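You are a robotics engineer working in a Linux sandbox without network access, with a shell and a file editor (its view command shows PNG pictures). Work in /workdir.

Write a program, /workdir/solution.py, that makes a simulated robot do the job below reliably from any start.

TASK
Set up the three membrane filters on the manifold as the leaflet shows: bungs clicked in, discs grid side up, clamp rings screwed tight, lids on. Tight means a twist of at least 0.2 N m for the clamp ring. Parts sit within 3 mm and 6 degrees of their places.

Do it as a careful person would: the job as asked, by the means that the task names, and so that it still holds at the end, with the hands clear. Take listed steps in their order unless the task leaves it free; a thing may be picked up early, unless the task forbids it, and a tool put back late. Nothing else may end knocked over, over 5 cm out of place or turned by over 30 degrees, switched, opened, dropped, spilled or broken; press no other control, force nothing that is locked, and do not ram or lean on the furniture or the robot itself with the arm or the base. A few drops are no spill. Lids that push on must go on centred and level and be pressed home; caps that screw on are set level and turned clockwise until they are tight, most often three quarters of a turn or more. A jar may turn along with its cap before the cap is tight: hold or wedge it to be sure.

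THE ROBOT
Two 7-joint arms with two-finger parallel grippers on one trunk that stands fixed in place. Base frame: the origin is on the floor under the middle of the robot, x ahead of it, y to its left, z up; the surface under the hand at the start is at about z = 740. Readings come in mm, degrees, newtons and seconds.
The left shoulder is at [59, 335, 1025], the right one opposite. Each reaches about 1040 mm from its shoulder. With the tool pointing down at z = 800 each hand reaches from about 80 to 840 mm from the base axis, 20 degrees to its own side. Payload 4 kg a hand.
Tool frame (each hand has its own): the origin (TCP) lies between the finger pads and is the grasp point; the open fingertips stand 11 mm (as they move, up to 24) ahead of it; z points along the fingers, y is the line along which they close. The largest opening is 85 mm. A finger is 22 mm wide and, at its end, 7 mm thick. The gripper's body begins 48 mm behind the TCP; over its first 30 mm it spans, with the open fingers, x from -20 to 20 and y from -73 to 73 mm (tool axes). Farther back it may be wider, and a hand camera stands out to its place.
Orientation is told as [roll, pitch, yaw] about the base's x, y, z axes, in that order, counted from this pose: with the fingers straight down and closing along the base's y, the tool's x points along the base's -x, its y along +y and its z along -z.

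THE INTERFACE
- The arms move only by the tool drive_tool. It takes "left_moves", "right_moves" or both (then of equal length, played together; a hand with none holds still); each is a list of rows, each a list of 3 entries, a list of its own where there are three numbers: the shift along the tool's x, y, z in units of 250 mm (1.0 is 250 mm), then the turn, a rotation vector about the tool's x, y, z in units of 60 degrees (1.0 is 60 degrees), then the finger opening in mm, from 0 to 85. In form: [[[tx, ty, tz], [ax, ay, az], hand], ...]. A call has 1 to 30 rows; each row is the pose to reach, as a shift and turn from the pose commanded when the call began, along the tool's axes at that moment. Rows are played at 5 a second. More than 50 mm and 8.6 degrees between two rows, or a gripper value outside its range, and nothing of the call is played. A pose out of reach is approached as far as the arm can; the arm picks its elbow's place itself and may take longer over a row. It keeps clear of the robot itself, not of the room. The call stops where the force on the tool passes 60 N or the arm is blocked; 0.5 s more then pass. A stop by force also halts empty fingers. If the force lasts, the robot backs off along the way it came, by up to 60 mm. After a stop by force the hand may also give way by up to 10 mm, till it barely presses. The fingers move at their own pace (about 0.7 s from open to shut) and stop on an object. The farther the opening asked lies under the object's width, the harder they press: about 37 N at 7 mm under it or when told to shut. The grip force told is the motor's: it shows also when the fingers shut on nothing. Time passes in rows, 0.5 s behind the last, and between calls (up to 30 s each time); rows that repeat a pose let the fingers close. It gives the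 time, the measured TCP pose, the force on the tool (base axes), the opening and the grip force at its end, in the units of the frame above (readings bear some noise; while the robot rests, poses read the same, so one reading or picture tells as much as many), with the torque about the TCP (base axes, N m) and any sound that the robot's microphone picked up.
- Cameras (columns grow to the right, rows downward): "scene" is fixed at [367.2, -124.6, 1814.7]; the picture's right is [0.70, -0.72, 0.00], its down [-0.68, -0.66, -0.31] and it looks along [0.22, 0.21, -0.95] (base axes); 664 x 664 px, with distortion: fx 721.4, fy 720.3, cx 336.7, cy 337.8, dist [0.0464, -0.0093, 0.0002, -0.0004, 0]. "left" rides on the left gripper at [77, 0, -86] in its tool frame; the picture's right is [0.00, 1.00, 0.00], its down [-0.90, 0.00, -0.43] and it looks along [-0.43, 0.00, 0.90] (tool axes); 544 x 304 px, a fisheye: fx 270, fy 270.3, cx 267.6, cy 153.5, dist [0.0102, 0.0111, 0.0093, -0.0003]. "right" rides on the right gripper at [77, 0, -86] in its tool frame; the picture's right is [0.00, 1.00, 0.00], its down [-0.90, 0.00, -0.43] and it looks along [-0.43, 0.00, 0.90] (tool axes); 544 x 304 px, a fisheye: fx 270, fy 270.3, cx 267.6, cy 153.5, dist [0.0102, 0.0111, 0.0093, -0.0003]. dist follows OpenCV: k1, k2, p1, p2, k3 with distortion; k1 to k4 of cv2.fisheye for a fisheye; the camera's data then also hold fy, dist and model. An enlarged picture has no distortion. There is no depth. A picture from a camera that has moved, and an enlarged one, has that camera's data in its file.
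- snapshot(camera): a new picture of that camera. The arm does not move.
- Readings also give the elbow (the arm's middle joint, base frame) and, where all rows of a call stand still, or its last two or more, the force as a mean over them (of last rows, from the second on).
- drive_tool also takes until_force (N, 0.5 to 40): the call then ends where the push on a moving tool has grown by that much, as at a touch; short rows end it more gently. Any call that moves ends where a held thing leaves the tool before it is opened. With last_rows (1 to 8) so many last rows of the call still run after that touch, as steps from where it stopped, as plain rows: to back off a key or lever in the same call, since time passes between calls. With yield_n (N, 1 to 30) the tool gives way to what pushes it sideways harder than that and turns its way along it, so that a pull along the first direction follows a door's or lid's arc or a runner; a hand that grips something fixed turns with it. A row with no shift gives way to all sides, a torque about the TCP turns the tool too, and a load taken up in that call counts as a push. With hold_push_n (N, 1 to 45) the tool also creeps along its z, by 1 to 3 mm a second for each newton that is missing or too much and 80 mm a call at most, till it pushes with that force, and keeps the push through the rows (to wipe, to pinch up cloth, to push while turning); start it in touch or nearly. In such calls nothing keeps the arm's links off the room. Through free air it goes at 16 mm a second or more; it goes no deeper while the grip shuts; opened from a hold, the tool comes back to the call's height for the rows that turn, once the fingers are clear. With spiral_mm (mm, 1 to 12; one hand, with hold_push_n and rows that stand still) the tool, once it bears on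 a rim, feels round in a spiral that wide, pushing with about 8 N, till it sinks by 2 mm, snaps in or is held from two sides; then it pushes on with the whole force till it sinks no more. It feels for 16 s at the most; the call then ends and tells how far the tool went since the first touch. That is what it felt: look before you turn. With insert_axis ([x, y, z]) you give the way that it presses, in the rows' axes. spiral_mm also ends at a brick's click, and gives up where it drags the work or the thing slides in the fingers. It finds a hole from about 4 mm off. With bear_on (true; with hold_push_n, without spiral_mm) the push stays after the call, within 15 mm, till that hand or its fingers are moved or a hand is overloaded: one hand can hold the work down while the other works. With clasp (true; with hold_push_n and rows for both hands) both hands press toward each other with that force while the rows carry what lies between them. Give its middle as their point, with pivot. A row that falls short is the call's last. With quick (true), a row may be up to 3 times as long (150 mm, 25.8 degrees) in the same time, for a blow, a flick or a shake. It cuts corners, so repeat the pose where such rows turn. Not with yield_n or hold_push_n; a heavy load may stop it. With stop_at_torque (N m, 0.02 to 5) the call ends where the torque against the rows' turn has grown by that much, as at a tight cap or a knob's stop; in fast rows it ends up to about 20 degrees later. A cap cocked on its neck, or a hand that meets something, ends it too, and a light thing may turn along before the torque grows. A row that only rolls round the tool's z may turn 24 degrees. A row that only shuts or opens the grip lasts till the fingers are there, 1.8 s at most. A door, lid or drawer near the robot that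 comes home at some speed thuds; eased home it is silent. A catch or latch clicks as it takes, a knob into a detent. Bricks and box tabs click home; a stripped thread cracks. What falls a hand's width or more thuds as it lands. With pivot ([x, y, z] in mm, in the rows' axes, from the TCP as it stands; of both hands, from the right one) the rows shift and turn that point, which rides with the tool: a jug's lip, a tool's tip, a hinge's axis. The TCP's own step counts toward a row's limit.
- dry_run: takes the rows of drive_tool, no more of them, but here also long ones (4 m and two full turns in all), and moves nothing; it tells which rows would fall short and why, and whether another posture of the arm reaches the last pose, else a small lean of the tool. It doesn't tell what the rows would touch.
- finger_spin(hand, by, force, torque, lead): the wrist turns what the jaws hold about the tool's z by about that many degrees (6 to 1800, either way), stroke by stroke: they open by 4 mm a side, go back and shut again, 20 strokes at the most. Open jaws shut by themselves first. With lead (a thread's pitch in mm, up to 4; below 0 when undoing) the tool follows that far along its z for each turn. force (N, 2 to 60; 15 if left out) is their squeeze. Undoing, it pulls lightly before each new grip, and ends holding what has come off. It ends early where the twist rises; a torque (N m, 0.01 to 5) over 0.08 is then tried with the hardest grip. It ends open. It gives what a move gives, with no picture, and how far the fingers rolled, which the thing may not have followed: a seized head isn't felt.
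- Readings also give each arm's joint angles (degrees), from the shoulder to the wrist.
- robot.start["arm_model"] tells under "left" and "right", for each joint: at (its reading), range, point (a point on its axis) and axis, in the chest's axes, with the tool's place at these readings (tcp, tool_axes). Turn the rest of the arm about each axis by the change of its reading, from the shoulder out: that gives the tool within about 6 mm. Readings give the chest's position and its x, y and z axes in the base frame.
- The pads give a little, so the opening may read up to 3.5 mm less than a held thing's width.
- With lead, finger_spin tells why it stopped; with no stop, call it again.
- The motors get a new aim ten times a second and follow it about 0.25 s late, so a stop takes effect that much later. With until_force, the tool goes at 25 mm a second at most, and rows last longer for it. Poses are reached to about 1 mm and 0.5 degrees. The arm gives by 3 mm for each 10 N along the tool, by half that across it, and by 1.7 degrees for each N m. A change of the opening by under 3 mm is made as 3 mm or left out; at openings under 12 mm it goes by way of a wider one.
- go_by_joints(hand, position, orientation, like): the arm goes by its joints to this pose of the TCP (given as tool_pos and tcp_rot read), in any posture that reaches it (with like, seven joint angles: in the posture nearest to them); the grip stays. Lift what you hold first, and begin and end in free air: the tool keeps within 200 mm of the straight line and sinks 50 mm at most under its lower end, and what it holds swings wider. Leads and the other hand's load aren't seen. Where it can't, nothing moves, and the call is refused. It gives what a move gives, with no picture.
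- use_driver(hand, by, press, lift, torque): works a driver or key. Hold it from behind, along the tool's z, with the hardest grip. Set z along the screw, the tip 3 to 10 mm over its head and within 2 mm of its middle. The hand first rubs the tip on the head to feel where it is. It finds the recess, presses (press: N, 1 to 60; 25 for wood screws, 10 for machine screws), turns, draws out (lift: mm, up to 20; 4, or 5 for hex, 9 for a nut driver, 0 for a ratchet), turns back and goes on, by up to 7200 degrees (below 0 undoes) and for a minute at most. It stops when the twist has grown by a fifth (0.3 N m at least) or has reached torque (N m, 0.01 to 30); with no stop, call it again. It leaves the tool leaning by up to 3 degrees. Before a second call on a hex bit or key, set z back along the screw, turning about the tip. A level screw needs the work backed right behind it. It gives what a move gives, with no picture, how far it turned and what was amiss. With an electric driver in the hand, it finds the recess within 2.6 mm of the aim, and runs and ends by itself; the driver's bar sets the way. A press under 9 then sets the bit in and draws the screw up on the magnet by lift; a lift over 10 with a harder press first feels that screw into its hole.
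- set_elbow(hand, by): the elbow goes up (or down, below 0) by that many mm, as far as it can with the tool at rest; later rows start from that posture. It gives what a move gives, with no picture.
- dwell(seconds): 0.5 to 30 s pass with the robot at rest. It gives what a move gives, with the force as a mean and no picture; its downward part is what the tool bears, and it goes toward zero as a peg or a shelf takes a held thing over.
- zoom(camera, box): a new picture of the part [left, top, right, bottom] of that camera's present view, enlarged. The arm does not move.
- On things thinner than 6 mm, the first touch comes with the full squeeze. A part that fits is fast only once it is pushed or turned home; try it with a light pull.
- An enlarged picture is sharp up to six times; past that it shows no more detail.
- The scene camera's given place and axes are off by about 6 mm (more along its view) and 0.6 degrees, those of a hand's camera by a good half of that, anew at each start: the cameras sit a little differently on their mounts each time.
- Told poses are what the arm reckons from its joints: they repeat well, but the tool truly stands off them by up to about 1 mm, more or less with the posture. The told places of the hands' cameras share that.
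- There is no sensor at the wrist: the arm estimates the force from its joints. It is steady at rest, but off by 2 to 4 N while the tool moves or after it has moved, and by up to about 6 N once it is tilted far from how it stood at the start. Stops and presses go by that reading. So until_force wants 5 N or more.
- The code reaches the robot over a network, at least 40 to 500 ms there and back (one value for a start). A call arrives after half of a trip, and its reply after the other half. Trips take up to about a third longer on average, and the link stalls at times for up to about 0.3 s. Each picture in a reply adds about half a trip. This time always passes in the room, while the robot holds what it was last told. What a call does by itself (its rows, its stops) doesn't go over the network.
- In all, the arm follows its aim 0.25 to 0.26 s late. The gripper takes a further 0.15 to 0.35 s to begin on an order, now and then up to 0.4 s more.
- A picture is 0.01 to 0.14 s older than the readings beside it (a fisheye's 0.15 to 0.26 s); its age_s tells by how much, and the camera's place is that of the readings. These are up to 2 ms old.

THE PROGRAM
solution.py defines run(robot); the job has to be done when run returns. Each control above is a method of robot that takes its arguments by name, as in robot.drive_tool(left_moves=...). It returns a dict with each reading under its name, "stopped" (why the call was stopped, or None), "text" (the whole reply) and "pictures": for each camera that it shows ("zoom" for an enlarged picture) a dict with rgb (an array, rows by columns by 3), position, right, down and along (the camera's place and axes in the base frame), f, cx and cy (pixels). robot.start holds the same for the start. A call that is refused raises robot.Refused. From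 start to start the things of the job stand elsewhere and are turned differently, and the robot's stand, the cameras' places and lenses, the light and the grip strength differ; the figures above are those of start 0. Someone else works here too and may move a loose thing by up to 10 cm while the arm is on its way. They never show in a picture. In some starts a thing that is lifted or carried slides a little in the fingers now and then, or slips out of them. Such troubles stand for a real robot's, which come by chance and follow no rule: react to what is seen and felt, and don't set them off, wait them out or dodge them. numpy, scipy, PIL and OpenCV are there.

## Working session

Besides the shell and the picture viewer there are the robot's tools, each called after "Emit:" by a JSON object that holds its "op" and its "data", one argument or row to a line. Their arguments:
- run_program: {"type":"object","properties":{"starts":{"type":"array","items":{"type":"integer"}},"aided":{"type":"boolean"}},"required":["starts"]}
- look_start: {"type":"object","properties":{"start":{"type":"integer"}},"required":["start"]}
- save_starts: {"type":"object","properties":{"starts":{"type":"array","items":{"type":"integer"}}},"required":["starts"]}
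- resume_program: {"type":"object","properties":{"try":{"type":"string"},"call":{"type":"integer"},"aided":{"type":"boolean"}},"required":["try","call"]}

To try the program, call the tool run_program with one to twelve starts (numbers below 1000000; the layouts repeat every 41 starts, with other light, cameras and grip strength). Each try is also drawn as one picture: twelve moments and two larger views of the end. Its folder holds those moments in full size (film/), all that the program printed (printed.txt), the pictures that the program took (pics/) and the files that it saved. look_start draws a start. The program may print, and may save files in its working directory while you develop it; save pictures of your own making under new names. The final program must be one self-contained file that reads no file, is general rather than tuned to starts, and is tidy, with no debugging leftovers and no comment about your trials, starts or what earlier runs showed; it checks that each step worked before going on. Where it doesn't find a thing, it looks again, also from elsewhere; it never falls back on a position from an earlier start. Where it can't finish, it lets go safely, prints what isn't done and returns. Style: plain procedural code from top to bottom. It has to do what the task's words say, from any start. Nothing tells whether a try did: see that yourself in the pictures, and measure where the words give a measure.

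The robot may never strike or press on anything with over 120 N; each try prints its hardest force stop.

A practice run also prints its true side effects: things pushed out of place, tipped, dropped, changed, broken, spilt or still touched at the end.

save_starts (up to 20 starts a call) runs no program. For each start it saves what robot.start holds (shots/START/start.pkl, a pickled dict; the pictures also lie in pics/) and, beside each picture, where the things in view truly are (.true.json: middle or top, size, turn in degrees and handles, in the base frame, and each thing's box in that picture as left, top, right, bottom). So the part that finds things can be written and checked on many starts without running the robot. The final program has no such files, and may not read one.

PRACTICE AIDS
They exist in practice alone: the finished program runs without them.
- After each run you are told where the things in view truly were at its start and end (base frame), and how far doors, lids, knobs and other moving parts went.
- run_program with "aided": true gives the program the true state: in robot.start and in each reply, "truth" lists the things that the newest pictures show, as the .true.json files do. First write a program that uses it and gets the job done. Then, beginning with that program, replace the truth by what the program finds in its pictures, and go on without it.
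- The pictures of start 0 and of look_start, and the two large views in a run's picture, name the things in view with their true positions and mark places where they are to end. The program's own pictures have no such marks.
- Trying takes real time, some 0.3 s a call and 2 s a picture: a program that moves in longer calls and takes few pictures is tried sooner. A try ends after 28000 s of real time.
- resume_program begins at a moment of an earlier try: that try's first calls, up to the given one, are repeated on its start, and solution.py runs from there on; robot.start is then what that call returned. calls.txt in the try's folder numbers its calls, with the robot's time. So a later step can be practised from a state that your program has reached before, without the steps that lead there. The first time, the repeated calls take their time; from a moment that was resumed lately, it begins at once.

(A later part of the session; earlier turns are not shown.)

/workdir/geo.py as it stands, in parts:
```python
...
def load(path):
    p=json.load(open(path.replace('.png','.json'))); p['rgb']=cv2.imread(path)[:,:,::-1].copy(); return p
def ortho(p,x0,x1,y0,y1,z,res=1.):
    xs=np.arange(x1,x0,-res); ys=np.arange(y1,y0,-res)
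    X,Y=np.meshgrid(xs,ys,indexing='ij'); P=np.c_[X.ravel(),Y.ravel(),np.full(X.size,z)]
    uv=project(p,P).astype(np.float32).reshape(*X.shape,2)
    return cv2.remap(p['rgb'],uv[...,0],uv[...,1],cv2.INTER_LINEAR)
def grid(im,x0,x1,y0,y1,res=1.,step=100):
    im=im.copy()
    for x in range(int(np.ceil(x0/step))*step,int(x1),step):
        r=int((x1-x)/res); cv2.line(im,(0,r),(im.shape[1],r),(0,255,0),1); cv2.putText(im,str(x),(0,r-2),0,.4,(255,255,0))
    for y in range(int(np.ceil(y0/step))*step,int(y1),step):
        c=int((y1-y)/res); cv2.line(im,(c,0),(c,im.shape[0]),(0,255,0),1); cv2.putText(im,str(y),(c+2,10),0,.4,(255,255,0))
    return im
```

Emit:
{"op": "run_program", "data": {
  "starts": [0,4,5,7,10,14,19,23,26,31,33,37],
  "aided": true
}}

```text
start 0: the program ran to its end; ended at 150 s after 75 calls; force stops 0; side effects: none; picture: runs/017_start0/film.png
truly, at the start (base frame, mm): filter manifold middle [759.0, 8.0, 774.0], turned -86.0 degrees; filter holder middle [691.0, 467.0, 769.0], turned -71.0 degrees; membrane disc middle [482.0, 297.0, 758.0], turned -93.0 degrees; filter funnel middle [507.0, -150.0, 772.0], turned -77.0 degrees; funnel lid middle [481.0, 137.0, 754.0], turned -137.0 degrees; filter holder middle [472.0, 458.0, 769.0], turned -127.0 degrees; membrane disc middle [553.0, 293.0, 758.0], turned -93.0 degrees; filter funnel middle [546.0, -61.0, 772.0], turned -101.0 degrees; funnel lid middle [639.0, 186.0, 754.0], turned -169.0 degrees; filter holder middle [567.0, 453.0, 769.0], turned -50.0 degrees; membrane disc middle [625.0, 289.0, 758.0], turned -93.0 degrees; filter funnel middle [523.0, -223.0, 772.0], turned -170.0 degrees; funnel lid middle [632.0, -52.0, 754.0], turned -167.0 degrees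; rubber bung middle [460.0, 218.0, 753.0], turned -92.0 degrees; clamp ring middle [452.0, -71.0, 750.0], turned -13.0 degrees; rubber bung middle [660.0, 103.0, 753.0], turned 41.0 degrees
truly, at the end (base frame, mm): filter manifold middle [759.0, 8.0, 774.0], turned -86.0 degrees; filter holder middle [691.0, 467.0, 769.0], turned -71.0 degrees; membrane disc middle [482.0, 297.0, 758.0], turned -93.0 degrees; filter funnel middle [507.0, -150.0, 772.0], turned -77.0 degrees; funnel lid middle [481.0, 137.0, 754.0], turned -137.0 degrees; filter holder middle [472.0, 458.0, 769.0], turned -127.0 degrees; membrane disc middle [553.0, 293.0, 758.0], turned -93.0 degrees; filter funnel middle [546.0, -61.0, 772.0], turned -101.0 degrees; funnel lid middle [639.0, 186.0, 754.0], turned -169.0 degrees; filter holder middle [567.0, 453.0, 769.0], turned -50.0 degrees; membrane disc middle [625.0, 289.0, 758.0], turned -93.0 degrees; filter funnel middle [523.0, -223.0, 772.0], turned -170.0 degrees; funnel lid middle [632.0, -52.0, 754.0], turned -167.0 degrees; rubber bung middle [460.0, 218.0, 753.0], turned -92.0 degrees; clamp ring middle [452.0, -71.0, 750.0], turned -13.0 degrees; rubber bung middle [660.0, 103.0, 753.0], turned 41.0 degrees
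True 7.8
38.1

start 4: the program ran to its end; ended at 150 s after 73 calls; force stops 0; side effects: none; picture: runs/017_start4/film.png
truly, at the start (base frame, mm): filter manifold middle [559.0, 118.0, 774.0], turned -95.0 degrees; filter holder middle [401.0, 425.0, 774.0], turned -93.0 degrees; membrane disc middle [359.0, 339.0, 758.0], turned -93.0 degrees; filter funnel middle [310.0, -110.0, 772.0], turned 18.0 degrees; funnel lid middle [323.0, 189.0, 754.0], turned 44.0 degrees; filter holder middle [362.0, 510.0, 769.0], turned -65.0 degrees; membrane disc middle [431.0, 335.0, 758.0], turned -93.0 degrees; filter funnel middle [516.0, -98.0, 772.0], turned 98.0 degrees; funnel lid middle [405.0, 182.0, 754.0], turned -98.0 degrees; filter holder middle [603.0, 506.0, 769.0], turned 176.0 degrees; membrane disc middle [503.0, 331.0, 758.0], turned -93.0 degrees; filter funnel middle [650.0, -211.0, 772.0], turned 137.0 degrees; funnel lid middle [451.0, 93.0, 754.0], turned -79.0 degrees; rubber bung middle [480.0, 501.0, 753.0], turned -147.0 degrees; clamp ring middle [335.0, 16.0, 750.0], turned -89.0 degrees; rubber bung middle [351.0, 107.0, 753.0], turned -12.0 degrees
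truly, at the end (base frame, mm): filter manifold middle [559.0, 118.0, 774.0], turned -95.0 degrees; filter holder middle [401.0, 425.0, 774.0], turned -93.0 degrees; membrane disc middle [359.0, 339.0, 758.0], turned -93.0 degrees; filter funnel middle [310.0, -110.0, 772.0], turned 18.0 degrees; funnel lid middle [323.0, 189.0, 754.0], turned 44.0 degrees; filter holder middle [362.0, 510.0, 769.0], turned -65.0 degrees; membrane disc middle [431.0, 335.0, 758.0], turned -93.0 degrees; filter funnel middle [471.0, -122.0, 772.0], turned 97.0 degrees; funnel lid middle [405.0, 182.0, 754.0], turned -98.0 degrees; filter holder middle [603.0, 506.0, 769.0], turned 176.0 degrees; membrane disc middle [503.0, 331.0, 758.0], turned -93.0 degrees; filter funnel middle [650.0, -211.0, 772.0], turned 137.0 degrees; funnel lid middle [451.0, 93.0, 754.0], turned -79.0 degrees; rubber bung middle [480.0, 501.0, 753.0], turned -147.0 degrees; clamp ring middle [335.0, 16.0, 750.0], turned -89.0 degrees; rubber bung middle [351.0, 107.0, 753.0], turned -12.0 degrees
True 7.7
37.8

start 5: the program ran to its end; ended at 132 s after 73 calls; force stops 0; side effects: none; picture: runs/017_start5/film.png
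truly, at the start (base frame, mm): filter manifold middle [629.0, 105.0, 774.0], turned -91.0 degrees; filter holder middle [587.0, 445.0, 769.0], turned 115.0 degrees; membrane disc middle [349.0, 281.0, 758.0], turned -95.0 degrees; filter funnel middle [638.0, -155.0, 772.0], turned -94.0 degrees; funnel lid middle [536.0, -10.0, 754.0], turned 91.0 degrees; filter holder middle [436.0, 454.0, 769.0], turned 97.0 degrees; membrane disc middle [421.0, 275.0, 758.0], turned -95.0 degrees; filter funnel middle [471.0, -215.0, 772.0], turned 47.0 degrees; funnel lid middle [354.0, -100.0, 754.0], turned 91.0 degrees; filter holder middle [752.0, 366.0, 769.0], turned -127.0 degrees; membrane disc middle [493.0, 268.0, 758.0], turned -95.0 degrees; filter funnel middle [571.0, -166.0, 772.0], turned -90.0 degrees; funnel lid middle [652.0, -272.0, 754.0], turned -106.0 degrees; rubber bung middle [542.0, 107.0, 753.0], turned -13.0 degrees; clamp ring middle [374.0, 56.0, 750.0], turned 138.0 degrees; rubber bung middle [446.0, 183.0, 753.0], turned -107.0 degrees
truly, at the end (base frame, mm): filter manifold middle [629.0, 105.0, 774.0], turned -91.0 degrees; filter holder middle [587.0, 445.0, 769.0], turned 115.0 degrees; membrane disc middle [349.0, 281.0, 758.0], turned -95.0 degrees; filter funnel middle [638.0, -155.0, 772.0], turned -94.0 degrees; funnel lid middle [536.0, -10.0, 754.0], turned 91.0 degrees; filter holder middle [436.0, 454.0, 769.0], turned 97.0 degrees; membrane disc middle [421.0, 275.0, 758.0], turned -95.0 degrees; filter funnel middle [471.0, -215.0, 772.0], turned 47.0 degrees; funnel lid middle [354.0, -100.0, 754.0], turned 91.0 degrees; filter holder middle [752.0, 366.0, 769.0], turned -127.0 degrees; membrane disc middle [493.0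, 268.0, 758.0], turned -95.0 degrees; filter funnel middle [571.0, -166.0, 772.0], turned -90.0 degrees; funnel lid middle [652.0, -272.0, 754.0], turned -106.0 degrees; rubber bung middle [542.0, 107.0, 753.0], turned -13.0 degrees; clamp ring middle [374.0, 56.0, 750.0], turned 138.0 degrees; rubber bung middle [446.0, 183.0, 753.0], turned -107.0 degrees
True 7.8
36.0

start 7: the program ran to its end; ended at 156 s after 79 calls; force stops 0; side effects: none; picture: runs/017_start7/film.png
truly, at the start (base frame, mm): filter manifold middle [633.0, 116.0, 774.0], turned -86.0 degrees; filter holder middle [658.0, 376.0, 769.0], turned -47.0 degrees; membrane disc middle [355.0, 264.0, 758.0], turned -80.0 degrees; filter funnel middle [507.0, -198.0, 772.0], turned 90.0 degrees; funnel lid middle [396.0, 101.0, 754.0], turned 10.0 degrees; filter holder middle [396.0, 372.0, 774.0], turned -179.0 degrees; membrane disc middle [426.0, 277.0, 758.0], turned -80.0 degrees; filter funnel middle [640.0, -123.0, 772.0], turned -169.0 degrees; funnel lid middle [518.0, 172.0, 754.0], turned 37.0 degrees; filter holder middle [487.0, 457.0, 769.0], turned -40.0 degrees; membrane disc middle [497.0, 290.0, 758.0], turned -80.0 degrees; filter funnel middle [682.0, -222.0, 772.0], turned 70.0 degrees; funnel lid middle [461.0, 27.0, 754.0], turned -88.0 degrees; rubber bung middle [374.0, 179.0, 753.0], turned 48.0 degrees; clamp ring middle [387.0, -155.0, 750.0], turned -87.0 degrees; rubber bung middle [528.0, 28.0, 753.0], turned -159.0 degrees
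truly, at the end (base frame, mm): filter manifold middle [633.0, 116.0, 774.0], turned -86.0 degrees; filter holder middle [658.0, 376.0, 769.0], turned -47.0 degrees; membrane disc middle [355.0, 264.0, 758.0], turned -80.0 degrees; filter funnel middle [507.0, -198.0, 772.0], turned 90.0 degrees; funnel lid middle [396.0, 101.0, 754.0], turned 10.0 degrees; filter holder middle [396.0, 372.0, 774.0], turned -179.0 degrees; membrane disc middle [426.0, 277.0, 758.0], turned -80.0 degrees; filter funnel middle [640.0, -123.0, 772.0], turned -169.0 degrees; funnel lid middle [518.0, 172.0, 754.0], turned 37.0 degrees; filter holder middle [487.0, 457.0, 769.0], turned -40.0 degrees; membrane disc middle [497.0, 290.0, 758.0], turned -80.0 degrees; filter funnel middle [682.0, -222.0, 772.0], turned 70.0 degrees; funnel lid middle [461.0, 27.0, 754.0], turned -88.0 degrees; rubber bung middle [374.0, 179.0, 753.0], turned 48.0 degrees; clamp ring middle [387.0, -155.0, 750.0], turned -87.0 degrees; rubber bung middle [528.0, 28.0, 753.0], turned -159.0 degrees
True 7.7
39.3

start 10: the program ran to its end; ended at 164 s after 73 calls; force stops 0; side effects: none; picture: runs/017_start10/film.png
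truly, at the start (base frame, mm): filter manifold middle [570.0, 122.0, 774.0], turned -90.0 degrees; filter holder middle [625.0, 432.0, 769.0], turned 151.0 degrees; membrane disc middle [323.0, 340.0, 758.0], turned -90.0 degrees; filter funnel middle [405.0, 133.0, 772.0], turned -175.0 degrees; funnel lid middle [320.0, 122.0, 754.0], turned -180.0 degrees; filter holder middle [381.0, 514.0, 769.0], turned 113.0 degrees; membrane disc middle [395.0, 340.0, 758.0], turned -90.0 degrees; filter funnel middle [474.0, -50.0, 772.0], turned -25.0 degrees; funnel lid middle [474.0, 248.0, 754.0], turned -130.0 degrees; filter holder middle [300.0, 505.0, 769.0], turned 117.0 degrees; membrane disc middle [467.0, 340.0, 758.0], turned -90.0 degrees; filter funnel middle [509.0, -154.0, 772.0], turned -98.0 degrees; funnel lid middle [475.0, 166.0, 754.0], turned -10.0 degrees; rubber bung middle [317.0, 248.0, 753.0], turned 73.0 degrees; clamp ring middle [380.0, -2.0, 750.0], turned -84.0 degrees; rubber bung middle [403.0, 203.0, 753.0], turned 163.0 degrees
truly, at the end (base frame, mm): filter manifold middle [570.0, 122.0, 774.0], turned -90.0 degrees; filter holder middle [625.0, 432.0, 769.0], turned 151.0 degrees; membrane disc middle [323.0, 340.0, 758.0], turned -90.0 degrees; filter funnel middle [405.0, 133.0, 772.0], turned -175.0 degrees; funnel lid middle [320.0, 122.0, 754.0], turned -180.0 degrees; filter holder middle [381.0, 514.0, 769.0], turned 113.0 degrees; membrane disc middle [395.0, 340.0, 758.0], turned -90.0 degrees; filter funnel middle [474.0, -50.0, 772.0], turned -25.0 degrees; funnel lid middle [474.0, 248.0, 754.0], turned -130.0 degrees; filter holder middle [300.0, 505.0, 769.0], turned 117.0 degrees; membrane disc middle [467.0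, 340.0, 758.0], turned -90.0 degrees; filter funnel middle [509.0, -154.0, 772.0], turned -98.0 degrees; funnel lid middle [475.0, 166.0, 754.0], turned -10.0 degrees; rubber bung middle [317.0, 248.0, 753.0], turned 73.0 degrees; clamp ring middle [380.0, -2.0, 750.0], turned -84.0 degrees; rubber bung middle [403.0, 203.0, 753.0], turned 163.0 degrees
True 7.4
44.2

start 14: the program ran to its end; ended at 162 s after 75 calls; force stops 0; side effects: none; picture: runs/017_start14/film.png
truly, at the start (base frame, mm): filter manifold middle [644.0, 127.0, 774.0], turned -82.0 degrees; filter holder middle [653.0, 372.0, 769.0], turned -176.0 degrees; membrane disc middle [380.0, 302.0, 758.0], turned -94.0 degrees; filter funnel middle [669.0, -106.0, 772.0], turned 6.0 degrees; funnel lid middle [345.0, 215.0, 754.0], turned -176.0 degrees; filter holder middle [419.0, 167.0, 769.0], turned -178.0 degrees; membrane disc middle [452.0, 297.0, 758.0], turned -94.0 degrees; filter funnel middle [456.0, -217.0, 772.0], turned 115.0 degrees; funnel lid middle [459.0, 76.0, 754.0], turned 144.0 degrees; filter holder middle [489.0, 457.0, 769.0], turned -73.0 degrees; membrane disc middle [524.0, 291.0, 758.0], turned -94.0 degrees; filter funnel middle [587.0, -216.0, 772.0], turned 85.0 degrees; funnel lid middle [509.0, -21.0, 754.0], turned -136.0 degrees; rubber bung middle [491.0, 232.0, 753.0], turned -8.0 degrees; clamp ring middle [378.0, -76.0, 750.0], turned 174.0 degrees; rubber bung middle [532.0, 131.0, 753.0], turned 65.0 degrees
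truly, at the end (base frame, mm): filter manifold middle [644.0, 127.0, 774.0], turned -82.0 degrees; filter holder middle [653.0, 372.0, 769.0], turned -176.0 degrees; membrane disc middle [380.0, 302.0, 758.0], turned -94.0 degrees; filter funnel middle [669.0, -106.0, 772.0], turned 6.0 degrees; funnel lid middle [345.0, 215.0, 754.0], turned -176.0 degrees; filter holder middle [419.0, 167.0, 769.0], turned -178.0 degrees; membrane disc middle [452.0, 297.0, 758.0], turned -94.0 degrees; filter funnel middle [456.0, -217.0, 772.0], turned 115.0 degrees; funnel lid middle [459.0, 76.0, 754.0], turned 144.0 degrees; filter holder middle [489.0, 457.0, 769.0], turned -73.0 degrees; membrane disc middle [524.0, 291.0, 758.0], turned -94.0 degrees; filter funnel middle [587.0, -216.0, 772.0], turned 85.0 degrees; funnel lid middle [509.0, -21.0, 754.0], turned -136.0 degrees; rubber bung middle [491.0, 232.0, 753.0], turned -8.0 degrees; clamp ring middle [378.0, -76.0, 750.0], turned 174.0 degrees; rubber bung middle [532.0, 131.0, 753.0], turned 65.0 degrees
True 7.8
41.0

start 19: the program ran to its end; ended at 174 s after 77 calls; force stops 0; side effects: none; picture: runs/017_start19/film.png
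truly, at the start (base frame, mm): filter manifold middle [659.0, 85.0, 774.0], turned -91.0 degrees; filter holder middle [380.0, 454.0, 769.0], turned 158.0 degrees; membrane disc middle [374.0, 261.0, 758.0], turned -84.0 degrees; filter funnel middle [379.0, -192.0, 772.0], turned -113.0 degrees; funnel lid middle [377.0, 13.0, 754.0], turned 176.0 degrees; filter holder middle [550.0, 467.0, 769.0], turned -147.0 degrees; membrane disc middle [446.0, 269.0, 758.0], turned -84.0 degrees; filter funnel middle [643.0, -185.0, 772.0], turned -42.0 degrees; funnel lid middle [547.0, 48.0, 754.0], turned -33.0 degrees; filter holder middle [710.0, 358.0, 769.0], turned 179.0 degrees; membrane disc middle [518.0, 277.0, 758.0], turned -84.0 degrees; filter funnel middle [561.0, -150.0, 772.0], turned -94.0 degrees; funnel lid middle [559.0, -54.0, 754.0], turned -86.0 degrees; rubber bung middle [366.0, 126.0, 753.0], turned -129.0 degrees; clamp ring middle [477.0, -174.0, 750.0], turned 129.0 degrees; rubber bung middle [553.0, 179.0, 753.0], turned 87.0 degrees
truly, at the end (base frame, mm): filter manifold middle [659.0, 85.0, 774.0], turned -91.0 degrees; filter holder middle [380.0, 454.0, 769.0], turned 158.0 degrees; membrane disc middle [374.0, 261.0, 758.0], turned -84.0 degrees; filter funnel middle [379.0, -192.0, 772.0], turned -113.0 degrees; funnel lid middle [377.0, 13.0, 754.0], turned 176.0 degrees; filter holder middle [550.0, 467.0, 769.0], turned -147.0 degrees; membrane disc middle [446.0, 269.0, 758.0], turned -84.0 degrees; filter funnel middle [643.0, -185.0, 772.0], turned -42.0 degrees; funnel lid middle [547.0, 48.0, 754.0], turned -33.0 degrees; filter holder middle [710.0, 358.0, 769.0], turned 179.0 degrees; membrane disc middle [518.0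, 277.0, 758.0], turned -84.0 degrees; filter funnel middle [561.0, -150.0, 772.0], turned -94.0 degrees; funnel lid middle [559.0, -54.0, 754.0], turned -86.0 degrees; rubber bung middle [366.0, 126.0, 753.0], turned -129.0 degrees; clamp ring middle [477.0, -174.0, 750.0], turned 129.0 degrees; rubber bung middle [553.0, 179.0, 753.0], turned 87.0 degrees
True 7.8
41.5

start 23: the program ran to its end; ended at 136 s after 81 calls; force stops 0; side effects: none; picture: runs/017_start23/film.png
truly, at the start (base frame, mm): filter manifold middle [758.0, 120.0, 774.0], turned -90.0 degrees; filter holder middle [556.0, 459.0, 769.0], turned 36.0 degrees; membrane disc middle [513.0, 307.0, 758.0], turned -100.0 degrees; filter funnel middle [492.0, -157.0, 772.0], turned -96.0 degrees; funnel lid middle [451.0, 451.0, 754.0], turned 108.0 degrees; filter holder middle [490.0, 150.0, 769.0], turned -38.0 degrees; membrane disc middle [584.0, 294.0, 758.0], turned -100.0 degrees; filter funnel middle [477.0, -235.0, 772.0], turned -83.0 degrees; funnel lid middle [609.0, 145.0, 754.0], turned 100.0 degrees; filter holder middle [772.0, 402.0, 769.0], turned -137.0 degrees; membrane disc middle [655.0, 281.0, 758.0], turned -100.0 degrees; filter funnel middle [738.0, -265.0, 772.0], turned -23.0 degrees; funnel lid middle [563.0, 21.0, 754.0], turned 22.0 degrees; rubber bung middle [647.0, -37.0, 753.0], turned 106.0 degrees; clamp ring middle [517.0, -63.0, 750.0], turned -113.0 degrees; rubber bung middle [673.0, 82.0, 753.0], turned 94.0 degrees
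truly, at the end (base frame, mm): filter manifold middle [758.0, 120.0, 774.0], turned -90.0 degrees; filter holder middle [556.0, 459.0, 769.0], turned 36.0 degrees; membrane disc middle [513.0, 307.0, 758.0], turned -100.0 degrees; filter funnel middle [492.0, -157.0, 772.0], turned -96.0 degrees; funnel lid middle [451.0, 451.0, 754.0], turned 108.0 degrees; filter holder middle [490.0, 150.0, 769.0], turned -38.0 degrees; membrane disc middle [584.0, 294.0, 758.0], turned -100.0 degrees; filter funnel middle [477.0, -235.0, 772.0], turned -83.0 degrees; funnel lid middle [609.0, 145.0, 754.0], turned 100.0 degrees; filter holder middle [772.0, 402.0, 769.0], turned -137.0 degrees; membrane disc middle [655.0, 281.0, 758.0], turned -100.0 degrees; filter funnel middle [738.0, -265.0, 772.0], turned -23.0 degrees; funnel lid middle [563.0, 21.0, 754.0], turned 22.0 degrees; rubber bung middle [647.0, -37.0, 753.0], turned 106.0 degrees; clamp ring middle [517.0, -63.0, 750.0], turned -113.0 degrees; rubber bung middle [673.0, 82.0, 753.0], turned 94.0 degrees
True 7.3
35.4

start 26: the program ran to its end; ended at 159 s after 88 calls; force stops 0; side effects: none; picture: runs/017_start26/film.png
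truly, at the start (base frame, mm): filter manifold middle [483.0, 70.0, 774.0], turned 89.0 degrees; filter holder middle [242.0, 403.0, 769.0], turned 68.0 degrees; membrane disc middle [265.0, 285.0, 758.0], turned -84.0 degrees; filter funnel middle [266.0, -213.0, 772.0], turned 152.0 degrees; funnel lid middle [295.0, 199.0, 754.0], turned -129.0 degrees; filter holder middle [543.0, 382.0, 769.0], turned 20.0 degrees; membrane disc middle [337.0, 293.0, 758.0], turned -84.0 degrees; filter funnel middle [574.0, -150.0, 772.0], turned -34.0 degrees; funnel lid middle [339.0, 119.0, 754.0], turned -170.0 degrees; filter holder middle [576.0, 54.0, 769.0], turned -85.0 degrees; membrane disc middle [408.0, 300.0, 758.0], turned -84.0 degrees; filter funnel middle [527.0, -235.0, 772.0], turned -137.0 degrees; funnel lid middle [362.0, 43.0, 754.0], turned -54.0 degrees; rubber bung middle [416.0, 446.0, 753.0], turned 37.0 degrees; clamp ring middle [272.0, -118.0, 750.0], turned -89.0 degrees; rubber bung middle [480.0, 286.0, 753.0], turned 179.0 degrees
truly, at the end (base frame, mm): filter manifold middle [483.0, 70.0, 774.0], turned 89.0 degrees; filter holder middle [242.0, 403.0, 769.0], turned 68.0 degrees; membrane disc middle [265.0, 285.0, 758.0], turned -84.0 degrees; filter funnel middle [266.0, -213.0, 772.0], turned 152.0 degrees; funnel lid middle [295.0, 199.0, 754.0], turned -129.0 degrees; filter holder middle [543.0, 382.0, 769.0], turned 20.0 degrees; membrane disc middle [337.0, 293.0, 758.0], turned -84.0 degrees; filter funnel middle [574.0, -150.0, 772.0], turned -34.0 degrees; funnel lid middle [386.0, 97.0, 754.0], turned -165.0 degrees; filter holder middle [576.0, 54.0, 769.0], turned -85.0 degrees; membrane disc middle [408.0, 300.0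, 758.0], turned -84.0 degrees; filter funnel middle [527.0, -235.0, 772.0], turned -137.0 degrees; funnel lid middle [362.0, 43.0, 754.0], turned -54.0 degrees; rubber bung middle [416.0, 446.0, 753.0], turned 37.0 degrees; clamp ring middle [272.0, -118.0, 750.0], turned -89.0 degrees; rubber bung middle [480.0, 286.0, 753.0], turned 179.0 degrees
True 7.5
38.2

start 31: the program ran to its end; ended at 177 s after 79 calls; force stops 0; side effects: none; picture: runs/017_start31/film.png
truly, at the start (base frame, mm): filter manifold middle [721.0, 131.0, 774.0], turned 92.0 degrees; filter holder middle [636.0, 446.0, 769.0], turned 165.0 degrees; membrane disc middle [460.0, 301.0, 758.0], turned -97.0 degrees; filter funnel middle [477.0, -187.0, 772.0], turned 24.0 degrees; funnel lid middle [517.0, 81.0, 754.0], turned -91.0 degrees; filter holder middle [552.0, 441.0, 769.0], turned 0.0 degrees; membrane disc middle [532.0, 292.0, 758.0], turned -97.0 degrees; filter funnel middle [578.0, -218.0, 772.0], turned 112.0 degrees; funnel lid middle [610.0, 125.0, 754.0], turned 81.0 degrees; filter holder middle [787.0, 415.0, 769.0], turned -17.0 degrees; membrane disc middle [603.0, 282.0, 758.0], turned -97.0 degrees; filter funnel middle [513.0, 11.0, 772.0], turned 173.0 degrees; funnel lid middle [719.0, -179.0, 754.0], turned -69.0 degrees; rubber bung middle [440.0, 41.0, 753.0], turned -133.0 degrees; clamp ring middle [495.0, -83.0, 750.0], turned -116.0 degrees; rubber bung middle [452.0, 448.0, 753.0], turned 175.0 degrees
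truly, at the end (base frame, mm): filter manifold middle [721.0, 131.0, 774.0], turned 92.0 degrees; filter holder middle [636.0, 446.0, 769.0], turned 165.0 degrees; membrane disc middle [460.0, 301.0, 758.0], turned -97.0 degrees; filter funnel middle [477.0, -187.0, 772.0], turned 24.0 degrees; funnel lid middle [517.0, 81.0, 754.0], turned -91.0 degrees; filter holder middle [552.0, 441.0, 769.0], turned 0.0 degrees; membrane disc middle [532.0, 292.0, 758.0], turned -97.0 degrees; filter funnel middle [578.0, -218.0, 772.0], turned 112.0 degrees; funnel lid middle [610.0, 125.0, 754.0], turned 81.0 degrees; filter holder middle [787.0, 415.0, 769.0], turned -17.0 degrees; membrane disc middle [603.0, 282.0, 758.0], turned -97.0 degrees; filter funnel middle [513.0, 11.0, 772.0], turned 173.0 degrees; funnel lid middle [719.0, -179.0, 754.0], turned -69.0 degrees; rubber bung middle [440.0, 41.0, 753.0], turned -133.0 degrees; clamp ring middle [495.0, -83.0, 750.0], turned -116.0 degrees; rubber bung middle [452.0, 448.0, 753.0], turned 175.0 degrees
True 7.6
40.5

start 33: the program ran to its end; ended at 138 s after 80 calls; force stops 0; side effects: none; picture: runs/017_start33/film.png
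truly, at the start (base frame, mm): filter manifold middle [745.0, 99.0, 774.0], turned -92.0 degrees; filter holder middle [484.0, 365.0, 774.0], turned -91.0 degrees; membrane disc middle [454.0, 279.0, 758.0], turned -88.0 degrees; filter funnel middle [601.0, -118.0, 772.0], turned 19.0 degrees; funnel lid middle [485.0, 121.0, 754.0], turned -100.0 degrees; filter holder middle [845.0, 336.0, 769.0], turned -161.0 degrees; membrane disc middle [526.0, 281.0, 758.0], turned -88.0 degrees; filter funnel middle [749.0, -125.0, 772.0], turned 43.0 degrees; funnel lid middle [462.0, 443.0, 754.0], turned 32.0 degrees; filter holder middle [519.0, 198.0, 769.0], turned -161.0 degrees; membrane disc middle [598.0, 283.0, 758.0], turned -88.0 degrees; filter funnel middle [507.0, -213.0, 772.0], turned 93.0 degrees; funnel lid middle [609.0, 214.0, 754.0], turned -110.0 degrees; rubber bung middle [573.0, 79.0, 753.0], turned -118.0 degrees; clamp ring middle [493.0, -50.0, 750.0], turned -171.0 degrees; rubber bung middle [578.0, -31.0, 753.0], turned -55.0 degrees
truly, at the end (base frame, mm): filter manifold middle [745.0, 99.0, 774.0], turned -92.0 degrees; filter holder middle [484.0, 365.0, 774.0], turned -91.0 degrees; membrane disc middle [454.0, 279.0, 758.0], turned -88.0 degrees; filter funnel middle [601.0, -118.0, 772.0], turned 19.0 degrees; funnel lid middle [485.0, 121.0, 754.0], turned -100.0 degrees; filter holder middle [845.0, 336.0, 769.0], turned -161.0 degrees; membrane disc middle [526.0, 281.0, 758.0], turned -88.0 degrees; filter funnel middle [749.0, -125.0, 772.0], turned 43.0 degrees; funnel lid middle [462.0, 443.0, 754.0], turned 32.0 degrees; filter holder middle [519.0, 198.0, 769.0], turned -161.0 degrees; membrane disc middle [598.0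, 283.0, 758.0], turned -88.0 degrees; filter funnel middle [507.0, -213.0, 772.0], turned 93.0 degrees; funnel lid middle [609.0, 214.0, 754.0], turned -110.0 degrees; rubber bung middle [573.0, 79.0, 753.0], turned -118.0 degrees; clamp ring middle [493.0, -50.0, 750.0], turned -171.0 degrees; rubber bung middle [578.0, -31.0, 753.0], turned -55.0 degrees
True 7.5
38.5

start 37: the program ran to its end; ended at 150 s after 82 calls; force stops 0; side effects: none; picture: runs/017_start37/film.png
truly, at the start (base frame, mm): filter manifold middle [549.0, 124.0, 774.0], turned -90.0 degrees; filter holder middle [274.0, 461.0, 769.0], turned 126.0 degrees; membrane disc middle [302.0, 264.0, 758.0], turned -87.0 degrees; filter funnel middle [388.0, -216.0, 772.0], turned -102.0 degrees; funnel lid middle [424.0, 139.0, 754.0], turned 3.0 degrees; filter holder middle [530.0, 340.0, 769.0], turned -177.0 degrees; membrane disc middle [374.0, 268.0, 758.0], turned -87.0 degrees; filter funnel middle [600.0, -273.0, 772.0], turned 7.0 degrees; funnel lid middle [481.0, -130.0, 754.0], turned 170.0 degrees; filter holder middle [635.0, 369.0, 769.0], turned -101.0 degrees; membrane disc middle [446.0, 271.0, 758.0], turned -87.0 degrees; filter funnel middle [295.0, -87.0, 772.0], turned -128.0 degrees; funnel lid middle [378.0, -116.0, 754.0], turned -116.0 degrees; rubber bung middle [413.0, 451.0, 753.0], turned -41.0 degrees; clamp ring middle [284.0, -176.0, 750.0], turned 17.0 degrees; rubber bung middle [330.0, 199.0, 753.0], turned -162.0 degrees
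truly, at the end (base frame, mm): filter manifold middle [549.0, 124.0, 774.0], turned -90.0 degrees; filter holder middle [274.0, 461.0, 769.0], turned 126.0 degrees; membrane disc middle [302.0, 264.0, 758.0], turned -87.0 degrees; filter funnel middle [388.0, -216.0, 772.0], turned -102.0 degrees; funnel lid middle [482.0, 143.0, 754.0], turned 9.0 degrees; filter holder middle [530.0, 340.0, 769.0], turned -177.0 degrees; membrane disc middle [374.0, 268.0, 758.0], turned -87.0 degrees; filter funnel middle [600.0, -273.0, 772.0], turned 7.0 degrees; funnel lid middle [481.0, -130.0, 754.0], turned 170.0 degrees; filter holder middle [635.0, 369.0, 769.0], turned -101.0 degrees; membrane disc middle [446.0, 271.0, 758.0], turned -87.0 degrees; filter funnel middle [295.0, -87.0, 772.0], turned -128.0 degrees; funnel lid middle [378.0, -116.0, 754.0], turned -116.0 degrees; rubber bung middle [413.0, 451.0, 753.0], turned -41.0 degrees; clamp ring middle [284.0, -176.0, 750.0], turned 17.0 degrees; rubber bung middle [330.0, 199.0, 753.0], turned -162.0 degrees
True 7.8
38.6
```

```bash
cd /workdir; ls runs
```

```text
003_start0
004_start10
005_start10
006_start10
007_start10
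008_start10
009_start10
010_start10
011_start10
012_start10
013_start10
014_start10
015_start10
017_start0
017_start10
017_start14
017_start19
017_start23
017_start26
017_start31
017_start33
017_start37
017_start4
017_start5
017_start7
```

```bash
cd /workdir && cat > dat.py <<'E'
import pickle, glob, numpy as np, cv2
SS=[0,4,5,7,10,14,19,23,26,31,33,37]
def D(s): return pickle.load(open(glob.glob(f'/workdir/runs/01[78]_start{s}/**/data.pkl',recursive=True)[0],'rb'))
def save(n,im): cv2.imwrite(n,np.ascontiguousarray(im[:,:,::-1]))
def tile(ims,c):
    h=max(i.shape[0] for i in ims); w=max(i.shape[1] for i in ims); r=(len(ims)+c-1)//c; W=np.zeros((h*r,w*c,3),np.uint8)
    for k,i in enumerate(ims): W[k//c*h:k//c*h+i.shape[0],k%c*w:k%c*w+i.shape[1]]=i
    return W
E
python3 - <<'E'
from dat import *
d=D(26)
save('m1.png',tile([a['rgb'] for a,b in d['survey']],3))
print(d['survey'][0][1]['f'],d['survey'][0][1]['rgb'].shape)
import geo
ims=[]
for s in (26,37,4,23,33,19):
    d=D(s); o=np.median([geo.ortho(a,150,950,-400,700,750,1.6) for a,b in d['survey'][3:]],axis=0).astype(np.uint8)
    ims.append(geo.grid(o,150,950,-400,700,1.6,200))
save('m2.png',tile(ims,2))
E
```

```text
381.8 (544, 544, 3)
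```

View /workdir/m1.png

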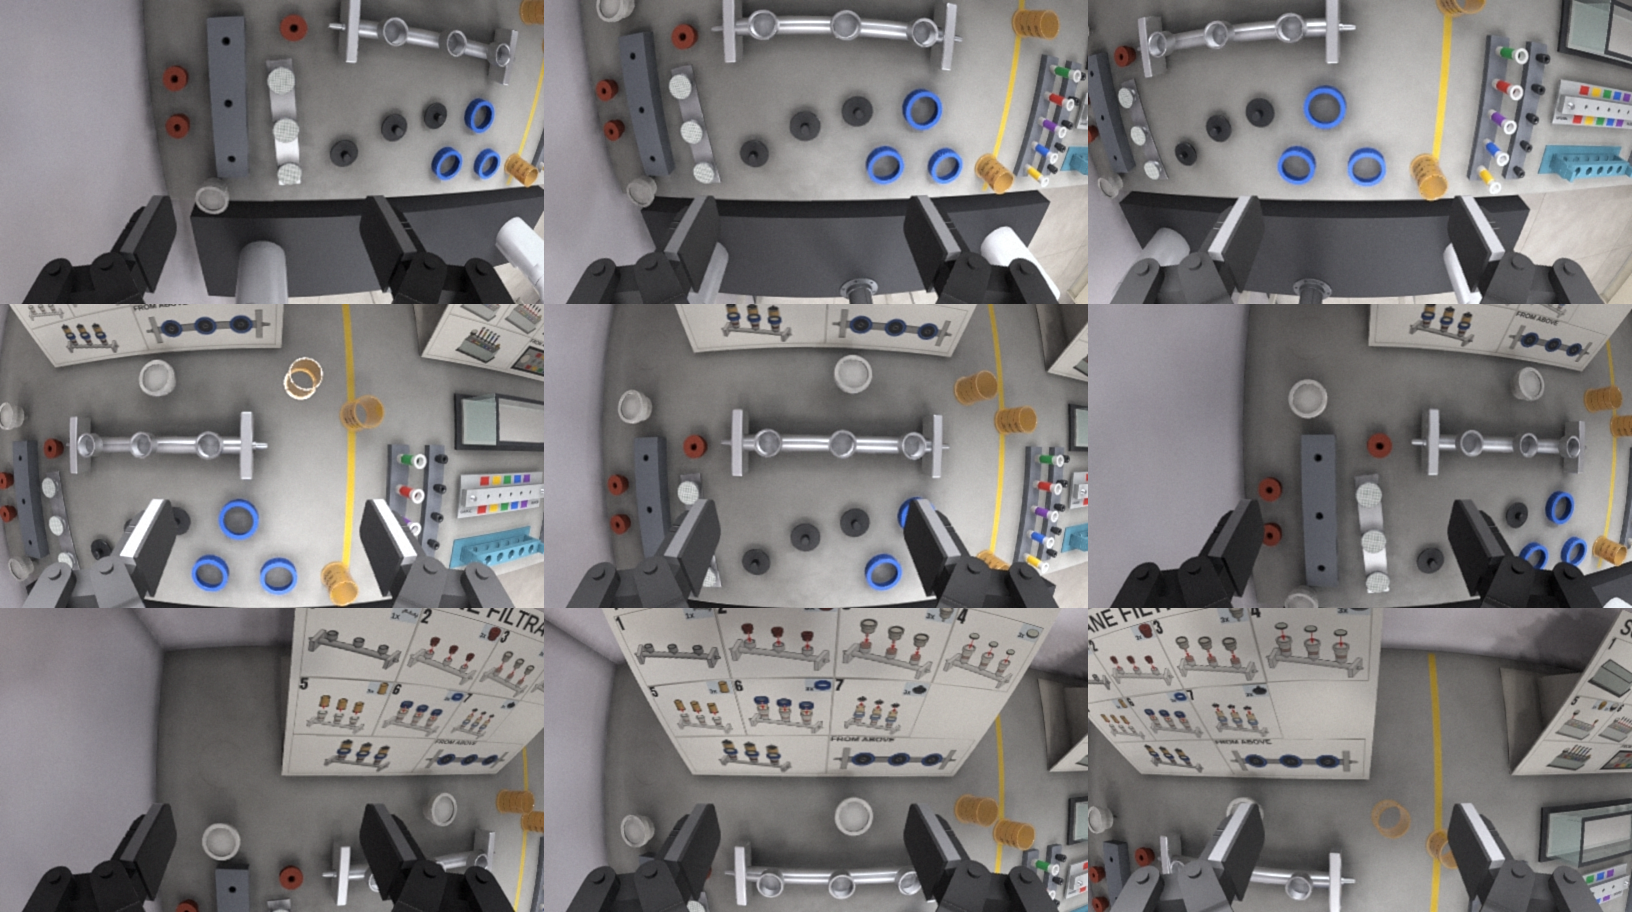

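View /workdir/m2.png

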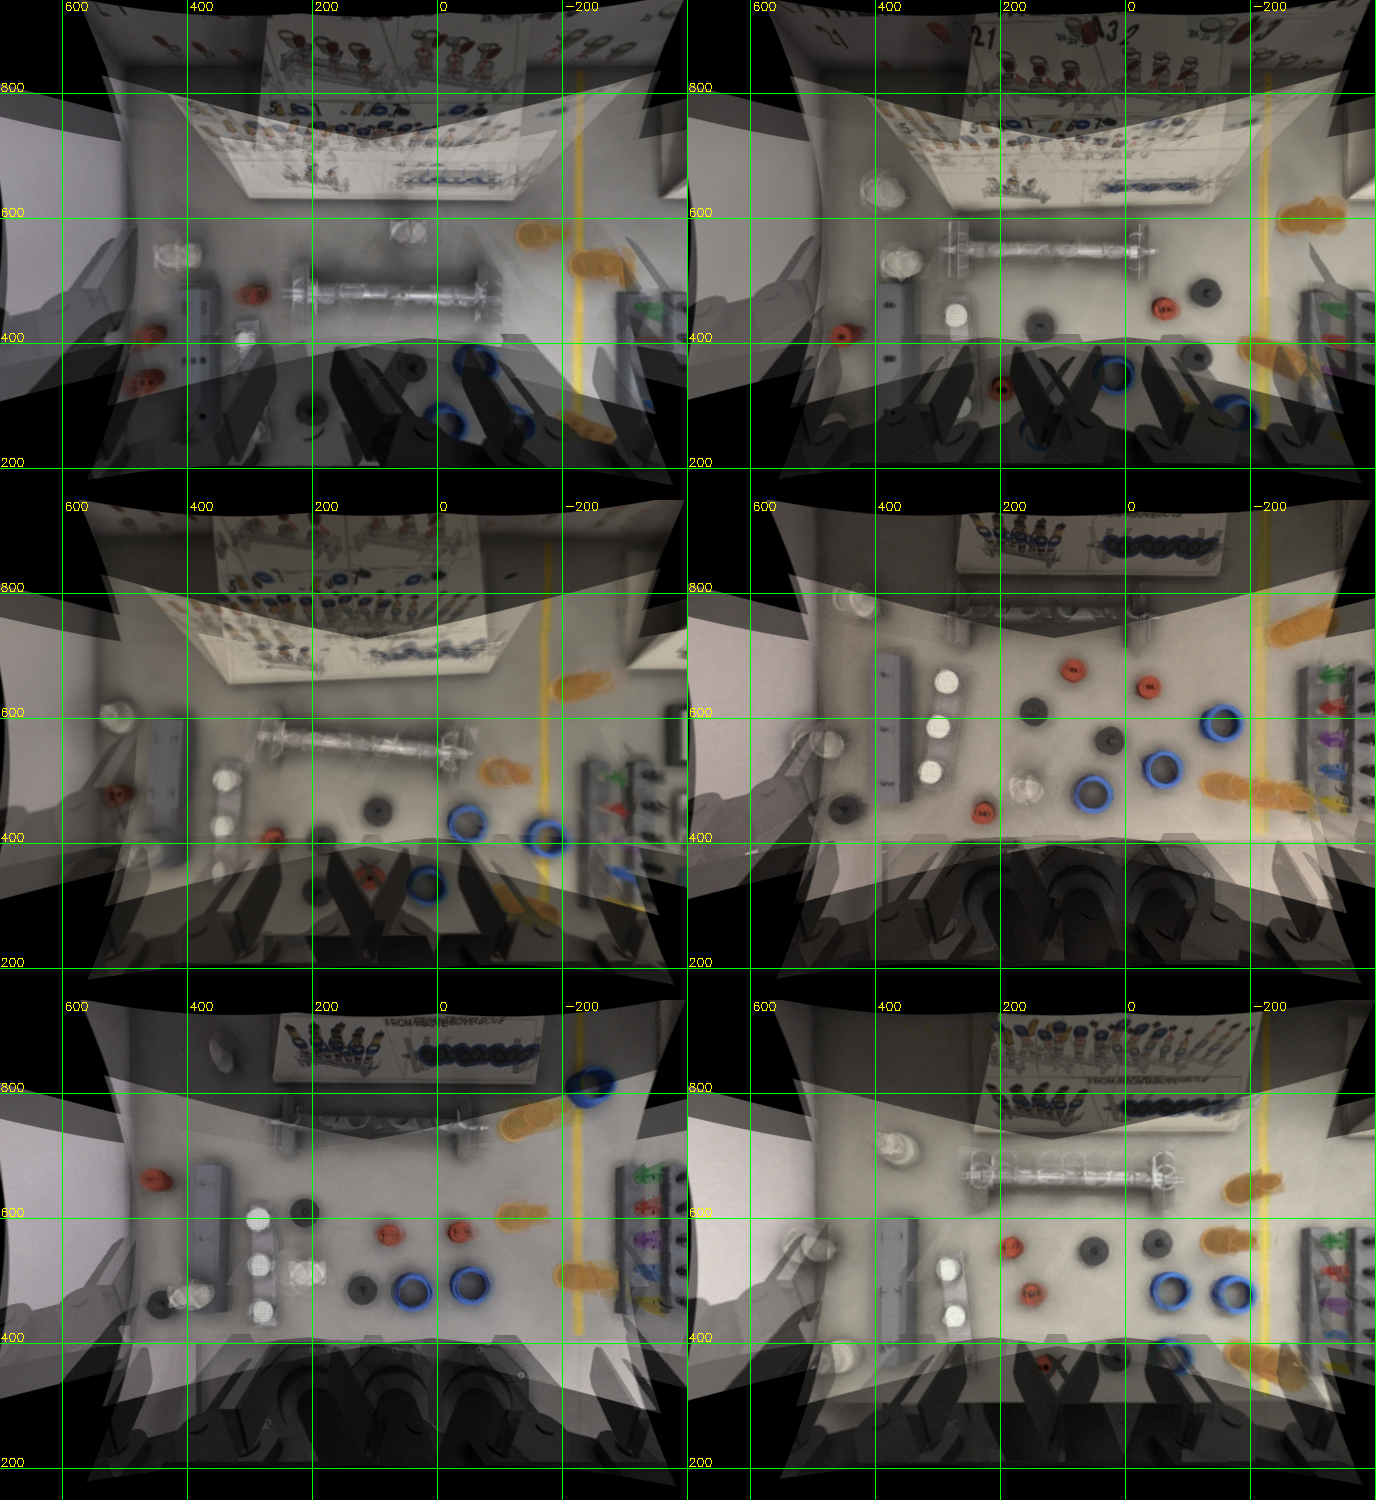

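```bash
cd /workdir && python3 - <<'E'
from dat import *
ims=[]
for s,ii in ((4,(0,2,3,4,6,8,12,14)),(23,(1,2,5,7,9,13,14,15))):
    d=D(s)
    ims+=[cv2.resize(d['close'][i]['pic']['rgb'],None,fx=.72,fy=.72,interpolation=cv2.INTER_AREA) for i in ii]
    print([(c['kind'],c['pic']['rgb'].shape[:2],round(c['pic']['f'])) for c in d['close']])
save('m1.png',tile(ims,4))
E
```

```text
Traceback (most recent call last):
  File "<stdin>", line 5, in <module>
IndexError: list index out of range
```

View /workdir/m1.png

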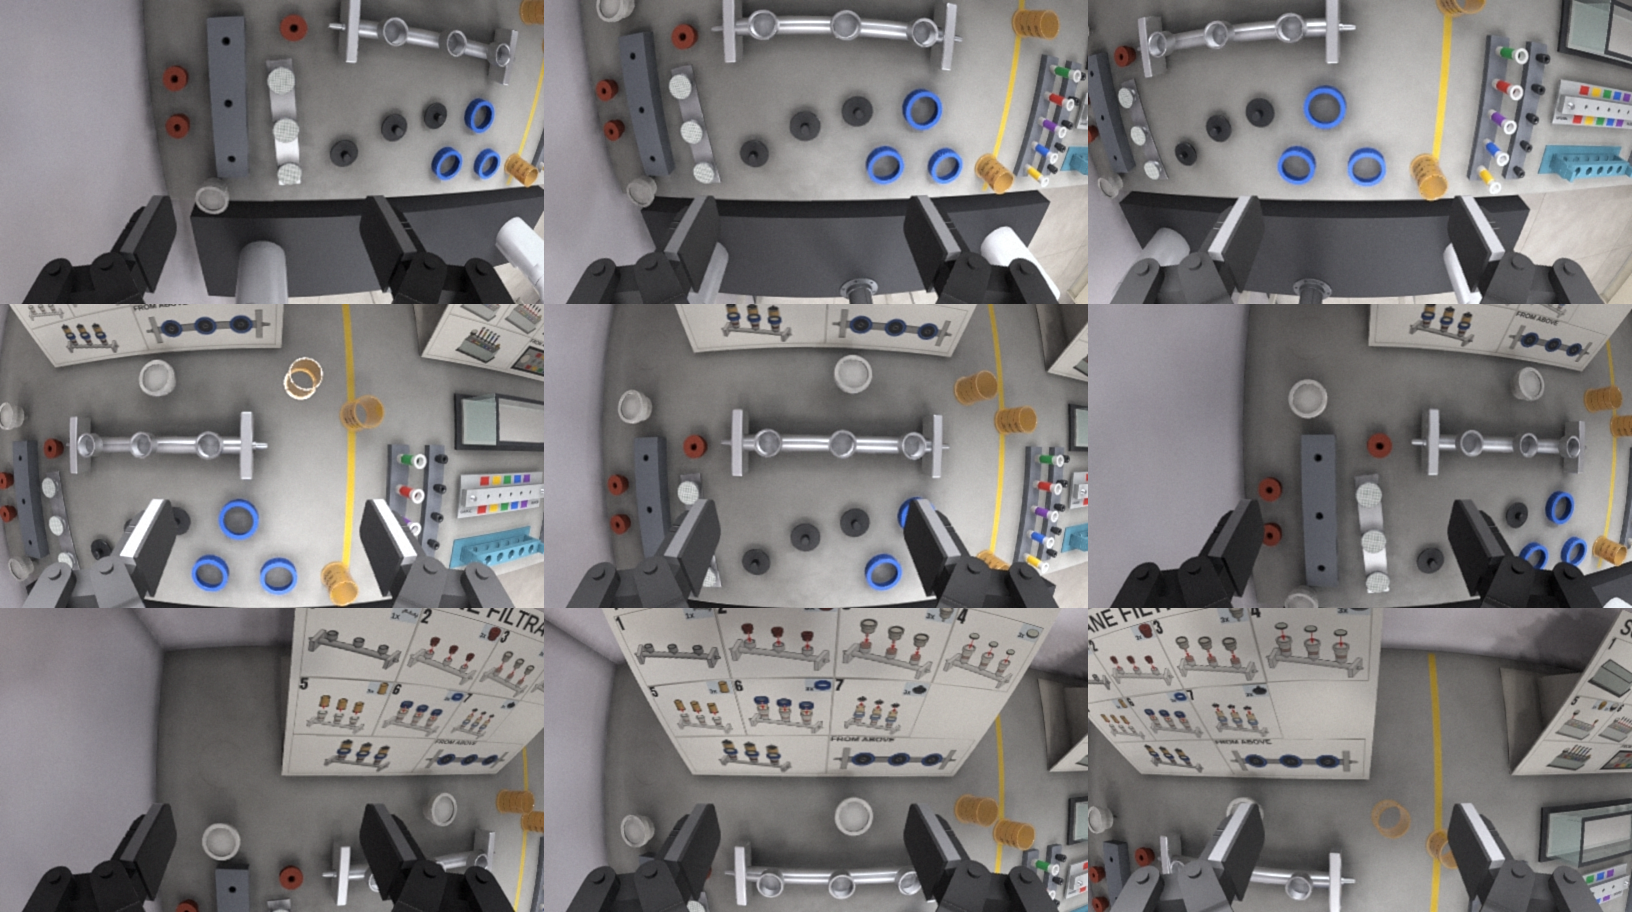

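```bash
cd /workdir && python3 - <<'E'
from dat import *
for s in SS: print(s,''.join(c['kind'][0].upper() if c['tilt'] else c['kind'][0] for c in D(s)['close']))
ims=[]
for s in (5,37):
    d=D(s); seen={}
    for c in d['close']:
        if seen.get(c['kind'],0)<(2 if c['kind']=='holder' else 1): ims.append(cv2.resize(c['pic']['rgb'],None,fx=.72,fy=.72,interpolation=cv2.INTER_AREA))
        seen[c['kind']]=seen.get(c['kind'],0)+1
save('m1.png',tile(ims,4))
E
```

```text
0 bbddffrrrrllss
4 bbddffrrrrllss
5 bbddffrrrrllss
7 bbhhddffrrrrllss
10 bbddffrrrrllss
14 bbddffrrrrllss
19 bbddffrrrrllss
23 bbhhddffrrrrllss
26 bbhhddffrrrrllss
31 bbddffrrrrllss
33 bbhhddffrrrrllss
37 bbhhddffrrrrllss
```

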